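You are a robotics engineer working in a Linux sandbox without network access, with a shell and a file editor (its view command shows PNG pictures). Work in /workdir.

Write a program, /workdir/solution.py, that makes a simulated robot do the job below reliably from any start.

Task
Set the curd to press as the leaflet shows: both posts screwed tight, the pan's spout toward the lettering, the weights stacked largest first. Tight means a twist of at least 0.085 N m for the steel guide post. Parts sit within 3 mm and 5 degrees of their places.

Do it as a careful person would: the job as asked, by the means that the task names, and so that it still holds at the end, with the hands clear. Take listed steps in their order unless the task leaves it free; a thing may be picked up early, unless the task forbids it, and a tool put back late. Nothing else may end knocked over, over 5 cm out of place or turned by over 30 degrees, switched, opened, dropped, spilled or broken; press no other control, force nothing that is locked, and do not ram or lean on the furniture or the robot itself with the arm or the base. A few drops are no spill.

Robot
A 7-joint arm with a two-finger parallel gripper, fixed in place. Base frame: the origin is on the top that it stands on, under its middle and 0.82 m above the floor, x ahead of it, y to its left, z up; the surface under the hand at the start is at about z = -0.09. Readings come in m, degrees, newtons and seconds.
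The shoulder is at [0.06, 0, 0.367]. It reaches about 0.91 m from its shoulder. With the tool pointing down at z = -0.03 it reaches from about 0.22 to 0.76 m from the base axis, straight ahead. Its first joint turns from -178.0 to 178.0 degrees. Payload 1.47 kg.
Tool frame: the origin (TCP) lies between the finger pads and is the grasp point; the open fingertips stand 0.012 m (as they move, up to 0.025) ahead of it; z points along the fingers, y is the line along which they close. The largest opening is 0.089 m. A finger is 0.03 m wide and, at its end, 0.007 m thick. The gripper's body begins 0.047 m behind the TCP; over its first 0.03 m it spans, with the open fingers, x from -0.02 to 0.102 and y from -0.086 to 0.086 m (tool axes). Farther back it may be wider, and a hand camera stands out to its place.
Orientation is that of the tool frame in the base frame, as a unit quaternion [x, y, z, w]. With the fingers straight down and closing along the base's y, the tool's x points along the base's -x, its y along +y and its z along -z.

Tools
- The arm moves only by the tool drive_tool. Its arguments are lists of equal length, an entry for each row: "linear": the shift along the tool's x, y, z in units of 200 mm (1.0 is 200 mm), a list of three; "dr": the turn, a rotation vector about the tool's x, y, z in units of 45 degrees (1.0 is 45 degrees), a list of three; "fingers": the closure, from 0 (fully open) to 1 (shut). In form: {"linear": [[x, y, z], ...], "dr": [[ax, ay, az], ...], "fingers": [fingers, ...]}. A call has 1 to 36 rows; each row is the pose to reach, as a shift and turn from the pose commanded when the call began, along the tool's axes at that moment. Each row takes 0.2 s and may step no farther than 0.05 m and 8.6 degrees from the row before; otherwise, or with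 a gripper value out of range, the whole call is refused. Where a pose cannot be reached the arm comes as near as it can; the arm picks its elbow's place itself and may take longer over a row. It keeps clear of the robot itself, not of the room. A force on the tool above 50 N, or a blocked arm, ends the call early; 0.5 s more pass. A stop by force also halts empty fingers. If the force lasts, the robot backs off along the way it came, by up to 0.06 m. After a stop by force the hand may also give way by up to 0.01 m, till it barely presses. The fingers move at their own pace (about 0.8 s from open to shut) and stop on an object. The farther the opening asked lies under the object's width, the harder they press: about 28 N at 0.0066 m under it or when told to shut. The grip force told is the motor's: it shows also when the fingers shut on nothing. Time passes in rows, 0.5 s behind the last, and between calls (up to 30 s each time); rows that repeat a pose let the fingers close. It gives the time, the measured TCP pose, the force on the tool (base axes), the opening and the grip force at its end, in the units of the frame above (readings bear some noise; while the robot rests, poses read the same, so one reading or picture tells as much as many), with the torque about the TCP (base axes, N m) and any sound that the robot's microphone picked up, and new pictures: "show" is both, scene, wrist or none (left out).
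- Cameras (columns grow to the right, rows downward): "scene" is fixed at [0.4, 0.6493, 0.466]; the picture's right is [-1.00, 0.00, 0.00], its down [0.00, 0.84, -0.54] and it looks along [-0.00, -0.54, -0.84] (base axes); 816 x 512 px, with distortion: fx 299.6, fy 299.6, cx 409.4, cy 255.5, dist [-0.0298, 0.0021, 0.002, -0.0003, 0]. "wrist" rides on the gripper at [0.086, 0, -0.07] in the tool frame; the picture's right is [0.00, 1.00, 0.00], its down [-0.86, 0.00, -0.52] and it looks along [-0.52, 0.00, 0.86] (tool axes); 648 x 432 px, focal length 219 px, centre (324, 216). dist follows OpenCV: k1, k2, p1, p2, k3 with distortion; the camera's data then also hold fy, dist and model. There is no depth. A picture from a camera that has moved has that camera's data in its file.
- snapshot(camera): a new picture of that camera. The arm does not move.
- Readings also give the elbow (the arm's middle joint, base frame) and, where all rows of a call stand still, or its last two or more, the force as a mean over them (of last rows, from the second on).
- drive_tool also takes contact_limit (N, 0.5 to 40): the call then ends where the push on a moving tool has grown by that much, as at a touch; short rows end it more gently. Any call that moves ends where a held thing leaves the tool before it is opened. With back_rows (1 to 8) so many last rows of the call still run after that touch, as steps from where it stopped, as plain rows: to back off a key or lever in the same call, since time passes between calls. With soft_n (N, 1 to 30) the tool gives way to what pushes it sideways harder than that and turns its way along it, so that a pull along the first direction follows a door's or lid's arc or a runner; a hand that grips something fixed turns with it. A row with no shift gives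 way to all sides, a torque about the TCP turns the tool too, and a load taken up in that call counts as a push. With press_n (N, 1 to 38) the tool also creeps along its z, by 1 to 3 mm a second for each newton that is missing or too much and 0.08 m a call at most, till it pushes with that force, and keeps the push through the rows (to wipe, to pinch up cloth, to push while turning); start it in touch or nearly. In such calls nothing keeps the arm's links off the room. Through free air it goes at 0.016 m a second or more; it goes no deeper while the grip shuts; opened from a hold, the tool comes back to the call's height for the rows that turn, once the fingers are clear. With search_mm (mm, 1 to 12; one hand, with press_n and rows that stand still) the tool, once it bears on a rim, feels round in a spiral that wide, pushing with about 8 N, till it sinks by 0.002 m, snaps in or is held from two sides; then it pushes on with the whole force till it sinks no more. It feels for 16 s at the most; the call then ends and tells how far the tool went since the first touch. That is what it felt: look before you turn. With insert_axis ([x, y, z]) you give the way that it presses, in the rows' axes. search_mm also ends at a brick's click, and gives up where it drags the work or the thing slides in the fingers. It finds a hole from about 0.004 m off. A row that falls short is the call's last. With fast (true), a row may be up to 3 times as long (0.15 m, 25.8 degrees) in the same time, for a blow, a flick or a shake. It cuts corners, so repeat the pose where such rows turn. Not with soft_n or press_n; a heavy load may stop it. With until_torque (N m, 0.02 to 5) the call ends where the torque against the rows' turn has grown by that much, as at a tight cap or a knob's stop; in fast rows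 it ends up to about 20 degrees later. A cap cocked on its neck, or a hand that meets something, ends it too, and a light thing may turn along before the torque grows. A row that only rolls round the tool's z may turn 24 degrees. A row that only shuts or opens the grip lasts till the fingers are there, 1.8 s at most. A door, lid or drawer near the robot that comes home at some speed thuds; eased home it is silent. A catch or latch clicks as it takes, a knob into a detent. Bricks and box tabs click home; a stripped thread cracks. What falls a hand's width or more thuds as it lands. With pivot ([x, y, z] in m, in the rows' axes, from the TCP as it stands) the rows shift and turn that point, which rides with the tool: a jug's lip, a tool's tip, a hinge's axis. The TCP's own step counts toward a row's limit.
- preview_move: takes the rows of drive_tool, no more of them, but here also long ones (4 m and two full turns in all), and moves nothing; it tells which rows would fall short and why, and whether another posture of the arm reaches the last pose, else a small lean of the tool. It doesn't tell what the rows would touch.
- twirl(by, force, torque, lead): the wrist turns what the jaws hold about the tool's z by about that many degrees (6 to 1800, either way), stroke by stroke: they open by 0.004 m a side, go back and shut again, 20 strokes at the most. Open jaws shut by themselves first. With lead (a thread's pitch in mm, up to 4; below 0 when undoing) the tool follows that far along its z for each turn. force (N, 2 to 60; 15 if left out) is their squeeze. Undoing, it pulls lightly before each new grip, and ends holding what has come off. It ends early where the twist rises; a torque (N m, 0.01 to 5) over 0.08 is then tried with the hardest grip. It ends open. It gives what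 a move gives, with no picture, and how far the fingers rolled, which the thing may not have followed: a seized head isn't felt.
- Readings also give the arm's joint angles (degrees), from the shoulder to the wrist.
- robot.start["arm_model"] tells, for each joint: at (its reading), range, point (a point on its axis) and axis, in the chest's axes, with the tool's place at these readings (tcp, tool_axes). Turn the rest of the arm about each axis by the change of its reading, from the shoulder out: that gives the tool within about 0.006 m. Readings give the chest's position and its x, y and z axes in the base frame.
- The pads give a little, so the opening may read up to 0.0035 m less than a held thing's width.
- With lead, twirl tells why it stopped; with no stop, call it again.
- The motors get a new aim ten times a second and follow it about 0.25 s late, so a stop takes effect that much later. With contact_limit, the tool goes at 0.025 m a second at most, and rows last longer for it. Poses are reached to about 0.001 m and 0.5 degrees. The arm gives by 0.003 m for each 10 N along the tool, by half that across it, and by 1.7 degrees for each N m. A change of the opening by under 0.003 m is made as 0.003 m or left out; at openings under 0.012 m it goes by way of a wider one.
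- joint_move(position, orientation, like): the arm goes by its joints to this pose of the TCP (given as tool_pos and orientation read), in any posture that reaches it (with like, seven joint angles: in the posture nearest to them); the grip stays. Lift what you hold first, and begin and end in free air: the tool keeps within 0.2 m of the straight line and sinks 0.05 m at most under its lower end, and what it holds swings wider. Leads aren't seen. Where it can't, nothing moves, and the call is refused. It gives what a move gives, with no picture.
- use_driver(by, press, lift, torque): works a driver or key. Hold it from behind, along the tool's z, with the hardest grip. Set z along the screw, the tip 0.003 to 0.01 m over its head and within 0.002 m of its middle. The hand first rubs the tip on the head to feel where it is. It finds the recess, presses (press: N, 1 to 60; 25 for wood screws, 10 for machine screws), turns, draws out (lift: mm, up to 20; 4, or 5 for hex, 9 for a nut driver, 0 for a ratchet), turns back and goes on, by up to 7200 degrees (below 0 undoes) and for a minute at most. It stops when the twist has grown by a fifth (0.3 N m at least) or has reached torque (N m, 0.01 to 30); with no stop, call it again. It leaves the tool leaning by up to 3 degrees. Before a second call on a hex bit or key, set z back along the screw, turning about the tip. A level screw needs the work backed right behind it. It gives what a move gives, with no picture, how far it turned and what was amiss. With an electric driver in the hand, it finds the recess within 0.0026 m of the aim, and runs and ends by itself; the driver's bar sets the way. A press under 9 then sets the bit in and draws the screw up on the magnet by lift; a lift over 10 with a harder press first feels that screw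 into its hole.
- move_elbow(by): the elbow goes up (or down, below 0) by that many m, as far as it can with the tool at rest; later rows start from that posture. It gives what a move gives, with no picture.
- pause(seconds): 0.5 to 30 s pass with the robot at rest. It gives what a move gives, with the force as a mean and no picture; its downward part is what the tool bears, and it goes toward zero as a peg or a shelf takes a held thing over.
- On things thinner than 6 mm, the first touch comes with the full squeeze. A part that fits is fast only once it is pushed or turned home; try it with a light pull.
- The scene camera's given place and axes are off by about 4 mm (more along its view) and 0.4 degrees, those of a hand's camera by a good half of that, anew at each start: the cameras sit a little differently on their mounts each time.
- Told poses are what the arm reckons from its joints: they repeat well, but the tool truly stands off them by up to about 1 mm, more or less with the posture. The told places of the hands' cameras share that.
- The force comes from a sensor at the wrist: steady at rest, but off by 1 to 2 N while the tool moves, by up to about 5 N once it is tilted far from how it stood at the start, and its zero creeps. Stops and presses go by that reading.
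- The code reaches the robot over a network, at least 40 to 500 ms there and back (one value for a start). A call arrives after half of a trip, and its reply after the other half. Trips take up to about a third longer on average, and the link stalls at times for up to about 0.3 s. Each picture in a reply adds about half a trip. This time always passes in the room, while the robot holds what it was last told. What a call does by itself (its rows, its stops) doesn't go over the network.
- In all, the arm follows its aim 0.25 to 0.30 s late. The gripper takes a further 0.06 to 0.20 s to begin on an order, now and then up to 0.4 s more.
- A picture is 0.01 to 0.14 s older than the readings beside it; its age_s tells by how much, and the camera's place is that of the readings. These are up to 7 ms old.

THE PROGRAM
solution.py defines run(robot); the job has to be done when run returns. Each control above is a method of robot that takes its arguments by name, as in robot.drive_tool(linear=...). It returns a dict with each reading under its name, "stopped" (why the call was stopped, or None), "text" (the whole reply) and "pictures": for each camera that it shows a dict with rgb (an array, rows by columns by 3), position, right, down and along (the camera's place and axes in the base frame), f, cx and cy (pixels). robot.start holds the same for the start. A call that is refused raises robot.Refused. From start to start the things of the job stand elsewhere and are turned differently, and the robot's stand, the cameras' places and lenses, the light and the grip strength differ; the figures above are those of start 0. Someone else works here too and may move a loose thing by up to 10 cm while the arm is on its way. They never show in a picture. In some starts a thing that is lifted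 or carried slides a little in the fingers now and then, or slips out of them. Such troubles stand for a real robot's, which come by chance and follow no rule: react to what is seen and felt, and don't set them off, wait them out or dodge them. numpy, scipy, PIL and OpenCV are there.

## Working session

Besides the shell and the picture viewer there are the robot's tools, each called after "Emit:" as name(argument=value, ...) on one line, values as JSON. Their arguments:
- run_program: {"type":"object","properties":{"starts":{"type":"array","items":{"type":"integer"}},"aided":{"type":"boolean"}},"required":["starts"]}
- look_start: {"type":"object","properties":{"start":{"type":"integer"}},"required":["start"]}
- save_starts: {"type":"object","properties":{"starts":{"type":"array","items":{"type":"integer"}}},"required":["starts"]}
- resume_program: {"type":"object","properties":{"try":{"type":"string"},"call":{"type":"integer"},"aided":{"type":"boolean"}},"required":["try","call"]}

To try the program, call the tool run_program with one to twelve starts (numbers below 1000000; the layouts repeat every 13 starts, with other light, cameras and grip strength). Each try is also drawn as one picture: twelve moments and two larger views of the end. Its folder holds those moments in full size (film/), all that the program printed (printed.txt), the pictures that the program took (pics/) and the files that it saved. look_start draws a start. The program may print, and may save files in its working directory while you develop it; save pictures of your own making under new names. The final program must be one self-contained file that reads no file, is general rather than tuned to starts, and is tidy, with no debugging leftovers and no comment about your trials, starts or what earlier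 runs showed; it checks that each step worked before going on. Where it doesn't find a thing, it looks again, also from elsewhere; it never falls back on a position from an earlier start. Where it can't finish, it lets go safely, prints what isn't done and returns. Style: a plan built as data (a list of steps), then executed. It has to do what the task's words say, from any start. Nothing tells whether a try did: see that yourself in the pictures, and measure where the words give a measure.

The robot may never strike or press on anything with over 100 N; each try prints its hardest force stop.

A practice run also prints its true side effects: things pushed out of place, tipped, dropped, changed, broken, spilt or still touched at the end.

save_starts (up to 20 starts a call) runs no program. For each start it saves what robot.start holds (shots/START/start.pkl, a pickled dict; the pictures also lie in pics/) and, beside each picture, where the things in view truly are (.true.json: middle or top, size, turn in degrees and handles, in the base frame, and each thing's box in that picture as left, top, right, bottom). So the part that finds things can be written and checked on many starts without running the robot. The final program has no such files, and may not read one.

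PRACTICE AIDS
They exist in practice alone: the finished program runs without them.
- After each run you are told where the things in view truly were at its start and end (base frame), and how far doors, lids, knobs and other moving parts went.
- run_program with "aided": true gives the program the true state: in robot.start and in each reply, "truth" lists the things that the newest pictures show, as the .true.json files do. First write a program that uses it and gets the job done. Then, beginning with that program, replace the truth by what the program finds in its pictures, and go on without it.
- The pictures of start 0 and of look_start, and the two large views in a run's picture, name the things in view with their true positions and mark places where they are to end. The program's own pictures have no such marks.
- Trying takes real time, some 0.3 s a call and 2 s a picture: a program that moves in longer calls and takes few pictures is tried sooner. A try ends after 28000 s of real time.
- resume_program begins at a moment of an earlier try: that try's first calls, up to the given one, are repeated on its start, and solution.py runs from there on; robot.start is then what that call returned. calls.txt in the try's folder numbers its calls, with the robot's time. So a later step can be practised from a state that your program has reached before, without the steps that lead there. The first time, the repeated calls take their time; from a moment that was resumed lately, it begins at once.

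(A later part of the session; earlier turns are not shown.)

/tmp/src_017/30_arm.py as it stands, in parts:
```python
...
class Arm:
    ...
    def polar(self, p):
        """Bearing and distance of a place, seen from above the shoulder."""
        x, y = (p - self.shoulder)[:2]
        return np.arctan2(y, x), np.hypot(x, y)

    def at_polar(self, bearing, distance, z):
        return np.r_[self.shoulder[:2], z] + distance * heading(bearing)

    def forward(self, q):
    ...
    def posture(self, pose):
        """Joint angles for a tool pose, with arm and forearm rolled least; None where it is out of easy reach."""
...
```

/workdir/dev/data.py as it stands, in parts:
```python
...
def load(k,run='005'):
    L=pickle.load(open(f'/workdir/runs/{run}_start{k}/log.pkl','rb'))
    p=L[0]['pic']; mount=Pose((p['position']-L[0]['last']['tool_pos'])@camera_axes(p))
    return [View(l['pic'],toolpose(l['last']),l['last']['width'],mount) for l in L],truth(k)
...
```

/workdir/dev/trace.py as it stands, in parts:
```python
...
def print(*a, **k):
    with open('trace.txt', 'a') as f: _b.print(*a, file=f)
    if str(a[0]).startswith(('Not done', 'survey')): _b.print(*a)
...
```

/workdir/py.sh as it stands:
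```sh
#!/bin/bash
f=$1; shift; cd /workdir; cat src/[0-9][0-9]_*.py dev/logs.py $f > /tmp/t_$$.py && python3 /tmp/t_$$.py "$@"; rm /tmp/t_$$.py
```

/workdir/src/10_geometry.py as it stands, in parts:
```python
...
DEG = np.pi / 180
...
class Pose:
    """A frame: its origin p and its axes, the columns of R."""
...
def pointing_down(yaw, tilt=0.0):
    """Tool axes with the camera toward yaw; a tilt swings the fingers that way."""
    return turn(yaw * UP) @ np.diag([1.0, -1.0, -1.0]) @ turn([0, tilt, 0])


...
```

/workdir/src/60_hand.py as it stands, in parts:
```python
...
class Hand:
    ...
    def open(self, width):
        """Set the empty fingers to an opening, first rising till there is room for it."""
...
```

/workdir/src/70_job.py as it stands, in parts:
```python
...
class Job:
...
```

Emit:
run_program(starts=[54,12,14], aided=true)

```text
start 54: the program ran to its end; ended at 22 s after 10 calls; force stops 0; side effects: none; picture: runs/020_start54/film.png
truly, at the start (base frame, m): cheese press base middle [0.524, 0.24, -0.07], turned 142.0 degrees; blue whey pan middle [0.753, 0.35, -0.079], turned -136.0 degrees; wrapped curd middle [0.487, 0.45, -0.066], turned 50.0 degrees; perforated cheese hoop middle [0.585, 0.383, -0.055], turned 129.0 degrees; wooden follower middle [0.681, 0.139, -0.062], turned 17.0 degrees; pressing bar middle [0.601, -0.052, -0.04], turned 46.0 degrees; large iron weight middle [0.36, 0.338, -0.076], turned -69.0 degrees; medium iron weight middle [0.298, 0.476, -0.079], turned 7.0 degrees; small iron weight middle [0.743, 0.025, -0.079], turned -3.0 degrees; steel guide post middle [0.23, 0.313, -0.002], turned 147.0 degrees; steel guide post middle [0.179, 0.346, -0.002], turned 147.0 degrees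; leaflet middle [0.342, 0.06, 0.043], turned 135.0 degrees; sock middle [0.245, -0.288, 0.005], its own corners (two of the hem, then the upper outer ends) [[0.436, -0.262, 0.007], [0.239, -0.198, 0.002], [0.063, -0.372, 0.003], [0.125, -0.424, 0.003]], the middle of its top edge [0.291, -0.265, 0.002], 100% lying open
truly, at the end (base frame, m): cheese press base middle [0.524, 0.24, -0.07], turned 142.0 degrees; blue whey pan middle [0.753, 0.35, -0.079], turned -136.0 degrees; wrapped curd middle [0.487, 0.45, -0.066], turned 50.0 degrees; perforated cheese hoop middle [0.585, 0.383, -0.055], turned 129.0 degrees; wooden follower middle [0.681, 0.139, -0.062], turned 17.0 degrees; pressing bar middle [0.601, -0.052, -0.04], turned 46.0 degrees; large iron weight middle [0.36, 0.338, -0.076], turned -69.0 degrees; medium iron weight middle [0.298, 0.476, -0.079], turned 7.0 degrees; small iron weight middle [0.743, 0.025, -0.079], turned -3.0 degrees; steel guide post middle [0.23, 0.313, -0.002], turned 147.0 degrees; steel guide post middle [0.179, 0.346, -0.002], turned 147.0 degrees; leaflet middle [0.342, 0.06, 0.043], turned 135.0 degrees
[-97.3, 42.3, 99.7, 130.5, -46.2, 66.8, -152.0]
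      2.2 drive find_base p [476.8 -51.1 357.5] miss [-0.5  0.4  0.3] F [0.1, -0.2, 0.1] w 88.7 g 0.0   
      3.8 move_ find_base p [477.1 -51.  357.4] miss  F [-0.2, 0.2, 0.1] w 88.7 g 0.2 NOT OK short  
      keys {'out of reach, approached as far as the arm can': 'row 1'}
[-127.0, 18.9, 126.3, 122.7, -16.2, 69.5, -173.4] time: 3.8
tool_pos: [0.4771, -0.051, 0.3574]
orientation: [0.0, 1.0, 0.0, 0.0]
force: [-0.2, 0.2, 0.1]
ft_torque: [-0.02, -0.02, -0.01]
width: 0.0887
grasp_force: 0.2
joint angles: [-127.0, 18.9, 126.
      7.5 joint find_base/views_from p [515.2 -54.  458. ] miss [ 0.1 -0.5  0.6] F [0.0, 0.3, 0.3] w 88.7 g 0.1   
     10.3 joint find_base/views_from p [556.2 -60.4 457.7] miss [-0.3  0.3  0.3] F [-0.2, 0.5, 0.1] w 88.7 g 0.0   
     15.4 drive find_base/views_from p [556.6 -60.8 356.7] miss [ 0.1 -0.1 -0.7] F [-0.1, 0.1, 0.1] w 88.7 g 0.1   
   view 0
     17.7 joint find_base/views_from p [ 483.9 -265.1  357. ] miss [-0.5 -0.3 -0.4] F [0.1, 0.3, 0.2] w 88.7 g 0.0   
   view 1
     21.1 joint find_base/views_from p [536.  153.8 357.3] miss [ 0.4 -0.9 -0.1] F [-0.2, 0.3, 0.5] w 88.7 g 0.0   
   view 2

start 12: the program ran to its end; ended at 12 s after 8 calls; force stops 0; side effects: none; picture: runs/020_start12/film.png
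truly, at the start (base frame, m): cheese press base middle [0.476, -0.026, 0.02], turned 145.0 degrees; blue whey pan middle [0.211, 0.028, 0.011], turned 144.0 degrees; wrapped curd middle [0.389, -0.343, 0.026], turned -173.0 degrees; perforated cheese hoop middle [0.238, -0.208, 0.035], turned -169.0 degrees; wooden follower middle [0.43, -0.17, 0.028], turned -71.0 degrees; pressing bar middle [0.345, 0.207, 0.05], turned -121.0 degrees; large iron weight middle [0.506, -0.402, 0.014], turned 36.0 degrees; medium iron weight middle [0.575, -0.166, 0.011], turned -118.0 degrees; small iron weight middle [0.262, 0.285, 0.011], turned 8.0 degrees; steel guide post middle [0.677, -0.205, 0.088], turned -27.0 degrees; steel guide post middle [0.731, -0.232, 0.088], turned -27.0 degrees; curd stand middle [0.413, -0.309, 0.003], turned -56.0 degrees; leaflet middle [0.641, 0.102, 0.133], turned -45.0 degrees; drilled post rest middle [0.704, -0.219, 0.018], turned -27.0 degrees
truly, at the end (base frame, m): cheese press base middle [0.476, -0.026, 0.02], turned 145.0 degrees; blue whey pan middle [0.211, 0.028, 0.011], turned 144.0 degrees; wrapped curd middle [0.389, -0.343, 0.026], turned -173.0 degrees; perforated cheese hoop middle [0.238, -0.208, 0.035], turned -169.0 degrees; wooden follower middle [0.43, -0.17, 0.028], turned -71.0 degrees; pressing bar middle [0.345, 0.207, 0.05], turned -121.0 degrees; large iron weight middle [0.506, -0.402, 0.014], turned 36.0 degrees; medium iron weight middle [0.575, -0.166, 0.011], turned -118.0 degrees; small iron weight middle [0.262, 0.285, 0.011], turned 8.0 degrees; steel guide post middle [0.677, -0.205, 0.088], turned -27.0 degrees; steel guide post middle [0.731, -0.232, 0.088], turned -27.0 degrees; leaflet middle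 [0.641, 0.102, 0.133], turned -45.0 degrees
[-105.3, -48.5, 65.0, 122.5, 42.9, 84.9, 124.8]
      2.0 drive find_base p [ 443.3 -132.4  457.1] miss [-0.7 -0.7  0.2] F [-0.4, 0.1, -0.4] w 88.9 g 0.1   
      3.9 move_ find_base p [ 444.2 -132.4  456.3] miss  F [0.0, 0.0, 0.0] w 88.9 g 0.2 NOT OK short  
      keys {'out of reach, approached as far as the arm can': 'row 1'}
[-42.6, -14.7, 20.2, 110.0, 5.0, 83.9, 156.4] time: 3.9
tool_pos: [0.4442, -0.1324, 0.4563]
orientation: [0.0, 1.0, 0.0, 0.0]
force: [0.0, 0.0, 0.0]
ft_torque: [0.0, -0.01, 0.0]
width: 0.0889
grasp_force: 0.2
joint angles: [-42.6, -14.7, 20.2, 11
      7.8 joint find_base/views_from p [ 533.1 -162.5  456.1] miss [ 0.3  0.4 -0.2] F [0.4, 0.0, -0.1] w 88.9 g 0.1   
   view 0
      9.3 joint find_base/views_from p [ 419.2 -348.6  456.1] miss [-0.5 -1.1 -0.2] F [0.3, -0.1, -0.2] w 88.9 g 0.1   
   view 1
     12.1 joint find_base/views_from p [558.   50.5 456.2] miss [ 0.6 -1.6 -0.1] F [-0.1, 0.3, -0.3] w 88.9 g 0.0   
   view 2

start 14: the program ran to its end; ended at 14 s after 8 calls; force stops 0; side effects: none; picture: runs/020_start14/film.png
truly, at the start (base frame, m): cheese press base middle [0.524, 0.174, -0.07], turned 136.0 degrees; blue whey pan middle [0.771, 0.25, -0.079], turned 148.0 degrees; wrapped curd middle [0.48, 0.483, -0.07], turned -45.0 degrees; perforated cheese hoop middle [0.701, 0.374, -0.055], turned 77.0 degrees; wooden follower middle [0.708, 0.098, -0.062], turned 8.0 degrees; pressing bar middle [0.721, -0.059, -0.04], turned 128.0 degrees; large iron weight middle [0.208, 0.256, -0.076], turned 16.0 degrees; medium iron weight middle [0.426, 0.567, -0.079], turned -163.0 degrees; small iron weight middle [0.631, 0.27, -0.079], turned -115.0 degrees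; steel guide post middle [0.341, 0.375, -0.002], turned 125.0 degrees; steel guide post middle [0.306, 0.424, -0.002], turned 125.0 degrees; leaflet middle [0.371, 0.031, 0.043], turned 137.0 degrees; drilled post rest middle [0.324, 0.399, -0.072], turned 125.0 degrees; curd stand middle [0.486, 0.395, -0.087], turned 135.0 degrees
truly, at the end (base frame, m): cheese press base middle [0.524, 0.174, -0.07], turned 136.0 degrees; blue whey pan middle [0.771, 0.25, -0.079], turned 148.0 degrees; wrapped curd middle [0.48, 0.483, -0.07], turned -45.0 degrees; perforated cheese hoop middle [0.701, 0.374, -0.055], turned 77.0 degrees; wooden follower middle [0.708, 0.098, -0.062], turned 8.0 degrees; pressing bar middle [0.721, -0.059, -0.04], turned 128.0 degrees; large iron weight middle [0.208, 0.256, -0.076], turned 16.0 degrees; medium iron weight middle [0.426, 0.567, -0.079], turned -163.0 degrees; small iron weight middle [0.631, 0.27, -0.079], turned -115.0 degrees; steel guide post middle [0.341, 0.375, -0.002], turned 125.0 degrees; steel guide post middle [0.306, 0.424, -0.002], turned 125.0 degrees; drilled post rest middle [0.324, 0.399, -0.072], turned 125.0 degrees; curd stand middle [0.486, 0.395, -0.087], turned 135.0 degrees; leaflet middle [0.371, 0.031, 0.043], turned 137.0 degrees
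[65.6, -15.3, -46.2, 149.5, -16.4, 42.3, -147.3]
      2.1 drive find_base p [393.5 123.2 309.4] miss [0.2 0.  0.1] F [-0.3, 0.0, -0.2] w 88.7 g 0.1   
      3.4 move_ find_base p [393.5 123.  309.1] miss  F [0.0, -0.1, -0.2] w 88.7 g 0.1 NOT OK short  
      keys {'out of reach, approached as far as the arm can': 'row 1'}
[53.5, -24.5, -30.4, 140.6, -13.8, 61.6, -147.9] time: 3.4
tool_pos: [0.3935, 0.123, 0.3091]
orientation: [0.0, 1.0, 0.0, 0.0]
force: [0.0, -0.1, -0.2]
ft_torque: [0.02, 0.01, 0.0]
width: 0.0887
grasp_force: 0.1
joint angles: [53.5, -24.5, -30.4, 14
      7.4 joint find_base/views_from p [528.9 172.6 309.4] miss [-0.2 -0.3  0.3] F [-0.2, -0.2, 0.1] w 88.7 g 0.0   
   view 0
     10.4 joint find_base/views_from p [558.3 -40.4 308.7] miss [ 0.1  1.1 -0.4] F [-0.1, -0.3, 0.2] w 88.7 g 0.0   
   view 1
     13.8 joint find_base/views_from p [412.7 354.5 308.9] miss [ 0.6 -0.5 -0.2] F [0.2, -0.2, -0.1] w 88.7 g 0.1   
   view 2
```

Emit:
save_starts(starts=[58,59,60,61,62,63,64,65,66,67,68,69,70,71,72,73,74,75,76,77])

```text
shots/58: start.pkl, pics/000_scene.true.json, pics/000_wrist.true.json
shots/59: start.pkl, pics/000_scene.true.json, pics/000_wrist.true.json
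shots/60: start.pkl, pics/000_scene.true.json, pics/000_wrist.true.json
shots/61: start.pkl, pics/000_scene.true.json, pics/000_wrist.true.json
shots/62: start.pkl, pics/000_scene.true.json, pics/000_wrist.true.json
shots/63: start.pkl, pics/000_scene.true.json, pics/000_wrist.true.json
shots/64: start.pkl, pics/000_scene.true.json, pics/000_wrist.true.json
shots/65: start.pkl, pics/000_scene.true.json, pics/000_wrist.true.json
shots/66: start.pkl, pics/000_scene.true.json, pics/000_wrist.true.json
shots/67: start.pkl, pics/000_scene.true.json, pics/000_wrist.true.json
shots/68: start.pkl, pics/000_scene.true.json, pics/000_wrist.true.json
shots/69: start.pkl, pics/000_scene.true.json, pics/000_wrist.true.json
shots/70: start.pkl, pics/000_scene.true.json, pics/000_wrist.true.json
shots/71: start.pkl, pics/000_scene.true.json, pics/000_wrist.true.json
shots/72: start.pkl, pics/000_scene.true.json, pics/000_wrist.true.json
shots/73: start.pkl, pics/000_scene.true.json, pics/000_wrist.true.json
shots/74: start.pkl, pics/000_scene.true.json, pics/000_wrist.true.json
shots/75: start.pkl, pics/000_scene.true.json, pics/000_wrist.true.json
shots/76: start.pkl, pics/000_scene.true.json, pics/000_wrist.true.json
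shots/77: start.pkl, pics/000_scene.true.json, pics/000_wrist.true.json
```

Emit:
save_starts(starts=[78,80,83,84,90,91,93,96,97,103,104,106,109,110,116,117,119,122,123,129])

```text
shots/78: start.pkl, pics/000_scene.true.json, pics/000_wrist.true.json
shots/80: start.pkl, pics/000_scene.true.json, pics/000_wrist.true.json
shots/83: start.pkl, pics/000_scene.true.json, pics/000_wrist.true.json
shots/84: start.pkl, pics/000_scene.true.json, pics/000_wrist.true.json
shots/90: start.pkl, pics/000_scene.true.json, pics/000_wrist.true.json
shots/91: start.pkl, pics/000_scene.true.json, pics/000_wrist.true.json
shots/93: start.pkl, pics/000_scene.true.json, pics/000_wrist.true.json
shots/96: start.pkl, pics/000_scene.true.json, pics/000_wrist.true.json
shots/97: start.pkl, pics/000_scene.true.json, pics/000_wrist.true.json
shots/103: start.pkl, pics/000_scene.true.json, pics/000_wrist.true.json
shots/104: start.pkl, pics/000_scene.true.json, pics/000_wrist.true.json
shots/106: start.pkl, pics/000_scene.true.json, pics/000_wrist.true.json
shots/109: start.pkl, pics/000_scene.true.json, pics/000_wrist.true.json
shots/110: start.pkl, pics/000_scene.true.json, pics/000_wrist.true.json
shots/116: start.pkl, pics/000_scene.true.json, pics/000_wrist.true.json
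shots/117: start.pkl, pics/000_scene.true.json, pics/000_wrist.true.json
shots/119: start.pkl, pics/000_scene.true.json, pics/000_wrist.true.json
shots/122: start.pkl, pics/000_scene.true.json, pics/000_wrist.true.json
shots/123: start.pkl, pics/000_scene.true.json, pics/000_wrist.true.json
shots/129: start.pkl, pics/000_scene.true.json, pics/000_wrist.true.json
```

```bash
cd /workdir && cat > dev/t_a.py <<'E'
for d in sorted(glob.glob('/workdir/shots/*'),key=lambda s:int(s.split('/')[-1])):
    class R: start=pickle.load(open(d+'/start.pkl','rb'))
    n=int(d.split('/')[-1])
    J=Job(R); H=J.hand; A=J.arm
    qa=np.radians(R.start['joint angles']); P=H.pose; b=A.polar(P.p)[0]
    G=Pose(A.at_polar(b,0.5,P.p[2]),pointing_down(b,20*DEG)); qb=A.posture(G)
    way=np.linspace(qa,qb,30); tcp=np.array([A.forward(q)[0].p for q in way])
    base=[t for t in __import__('json').load(open(d+'/pics/000_scene.true.json')) if isinstance(t,dict) and 'press base' in t.get('name','')] if 0 else None
    if P.p[2]-tcp[:,2].min()>0.02 or P.p[2]<0.17: print(n,n%13,P.p,qa/DEG,'sink %.3f'%(tcp[:,2].min()-P.p[2]))
E
./py.sh dev/t_a.py
```

```text
0 0 [0.52 0.11 0.24] [ -61.    37.9   83.9  120.4  -43.4   62.9 -135.3] sink -0.090
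5 5 [ 0.53 -0.05  0.24] [ -81.2   43.2   86.4  120.2  -48.3   66.1 -151.7] sink -0.103
18 5 [0.54 0.35 0.17] [  20.8   35.3   18.    97.2  -13.5   49.7 -135.5] sink -0.008
23 10 [0.08 0.49 0.16] [ 79.3  17.8   8.5 124.6  -4.2  37.9 -89.3] sink -0.005
54 2 [ 0.48 -0.05  0.26] [ -97.3   42.3   99.7  130.5  -46.2   66.8 -152. ] sink -0.123
61 9 [0.05 0.45 0.17] [ 84.1  11.7   6.7 132.3  -2.4  36.  -87.6] sink -0.004
63 11 [ 0.53 -0.01  0.23] [ -75.9   42.1   84.3  120.9  -47.9   64.1 -147.6] sink -0.097
65 0 [0.53 0.03 0.17] [ -57.6   31.3   63.1  124.7  -39.2   47.1 -149.3] sink -0.046
66 1 [0.26 0.29 0.16] [  49.1   -3.     6.2  151.7    0.6   31.3 -125.3] sink -0.001
68 3 [0.53 0.09 0.19] [ -50.4   27.6   63.5  124.5  -34.1   47.7 -145.2] sink -0.043
69 4 [0.51 0.11 0.23] [ -59.8   29.3   79.1  124.2  -35.7   55.7 -140.1] sink -0.066
70 5 [0.57 0.29 0.17] [   7.7   36.4   26.    97.8  -19.8   50.3 -137.9] sink -0.012
73 8 [ 0.53 -0.02  0.24] [ -77.8   44.2   87.4  119.9  -48.9   67.4 -147.4] sink -0.106
93 2 [0.51 0.16 0.16] [ -16.3   19.6   36.4  126.5  -18.5   38.8 -147. ] sink -0.013
104 0 [0.52 0.06 0.25] [ -70.9   30.8   86.1  122.8  -35.9   60.2 -145.7] sink -0.080
106 2 [0.3  0.41 0.17] [  53.5   14.8    6.2  127.9   -2.6   37.5 -118.4] sink -0.005
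109 5 [0.53 0.03 0.2 ] [ -64.9   34.6   73.   123.4  -42.4   53.7 -146.8] sink -0.065
```

```bash
cd /workdir && grep -n "move_elbow" -B3 -A14 src/70_job.py
```

```text
77-    def find_base(self):
78-        hand, bench = self.hand, self.bench
79-        hand.rise(0.1)
80:        hand.call("move_elbow", by=0.2)
81-        bearing, z, views = self.arm.polar(hand.pose.p)[0], hand.pose.p[2], []
82-        centre = self.arm.at_polar(bearing, 0.4, z)
83-        for turns in ((0, -25, 25), (55, 85), (-55, -85)):
84-            views += self.views_from(Pose(self.arm.at_polar(bearing + a * DEG, 0.5, z), pointing_down(bearing + a * DEG, 20 * DEG))
85-                                     for a in turns)
86-            if len(views) < 2:
87-                continue
88-            level, bench.table = find_table(views, centre, z - 0.25)
89-            scan = Scan(views, Grid(centre, 0.7, 4 * MM), level, bench.table)
90-            poses = [fit(views, BASE, pose, spread(10, 10, 0.1, 5), (6, 4, 3, 2, 2)) for pose in scan.candidates(BASE, 4)]
91-            merit, pose = max(((bench.merit(self.base, pose, views), pose) for pose in poses), key=mark, default=(0, None))
92-            if merit > 0.45:
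93-                self.base.pose, bench.level = pose, pose.p[2]
94-                return
```

```bash
cd /workdir && wc -l src/* && cat build.sh
```

```text
  146 src/10_geometry.py
  161 src/20_shapes.py
   92 src/30_arm.py
  309 src/40_vision.py
  288 src/50_bench.py
  202 src/60_hand.py
  537 src/70_job.py
 1735 total
#!/bin/bash
cd /workdir; cat src/[0-9][0-9]_*.py > solution.py
for f in "$@"; do cat dev/$f.py >> solution.py; done
python3 -m py_compile solution.py && rm -rf __pycache__
```

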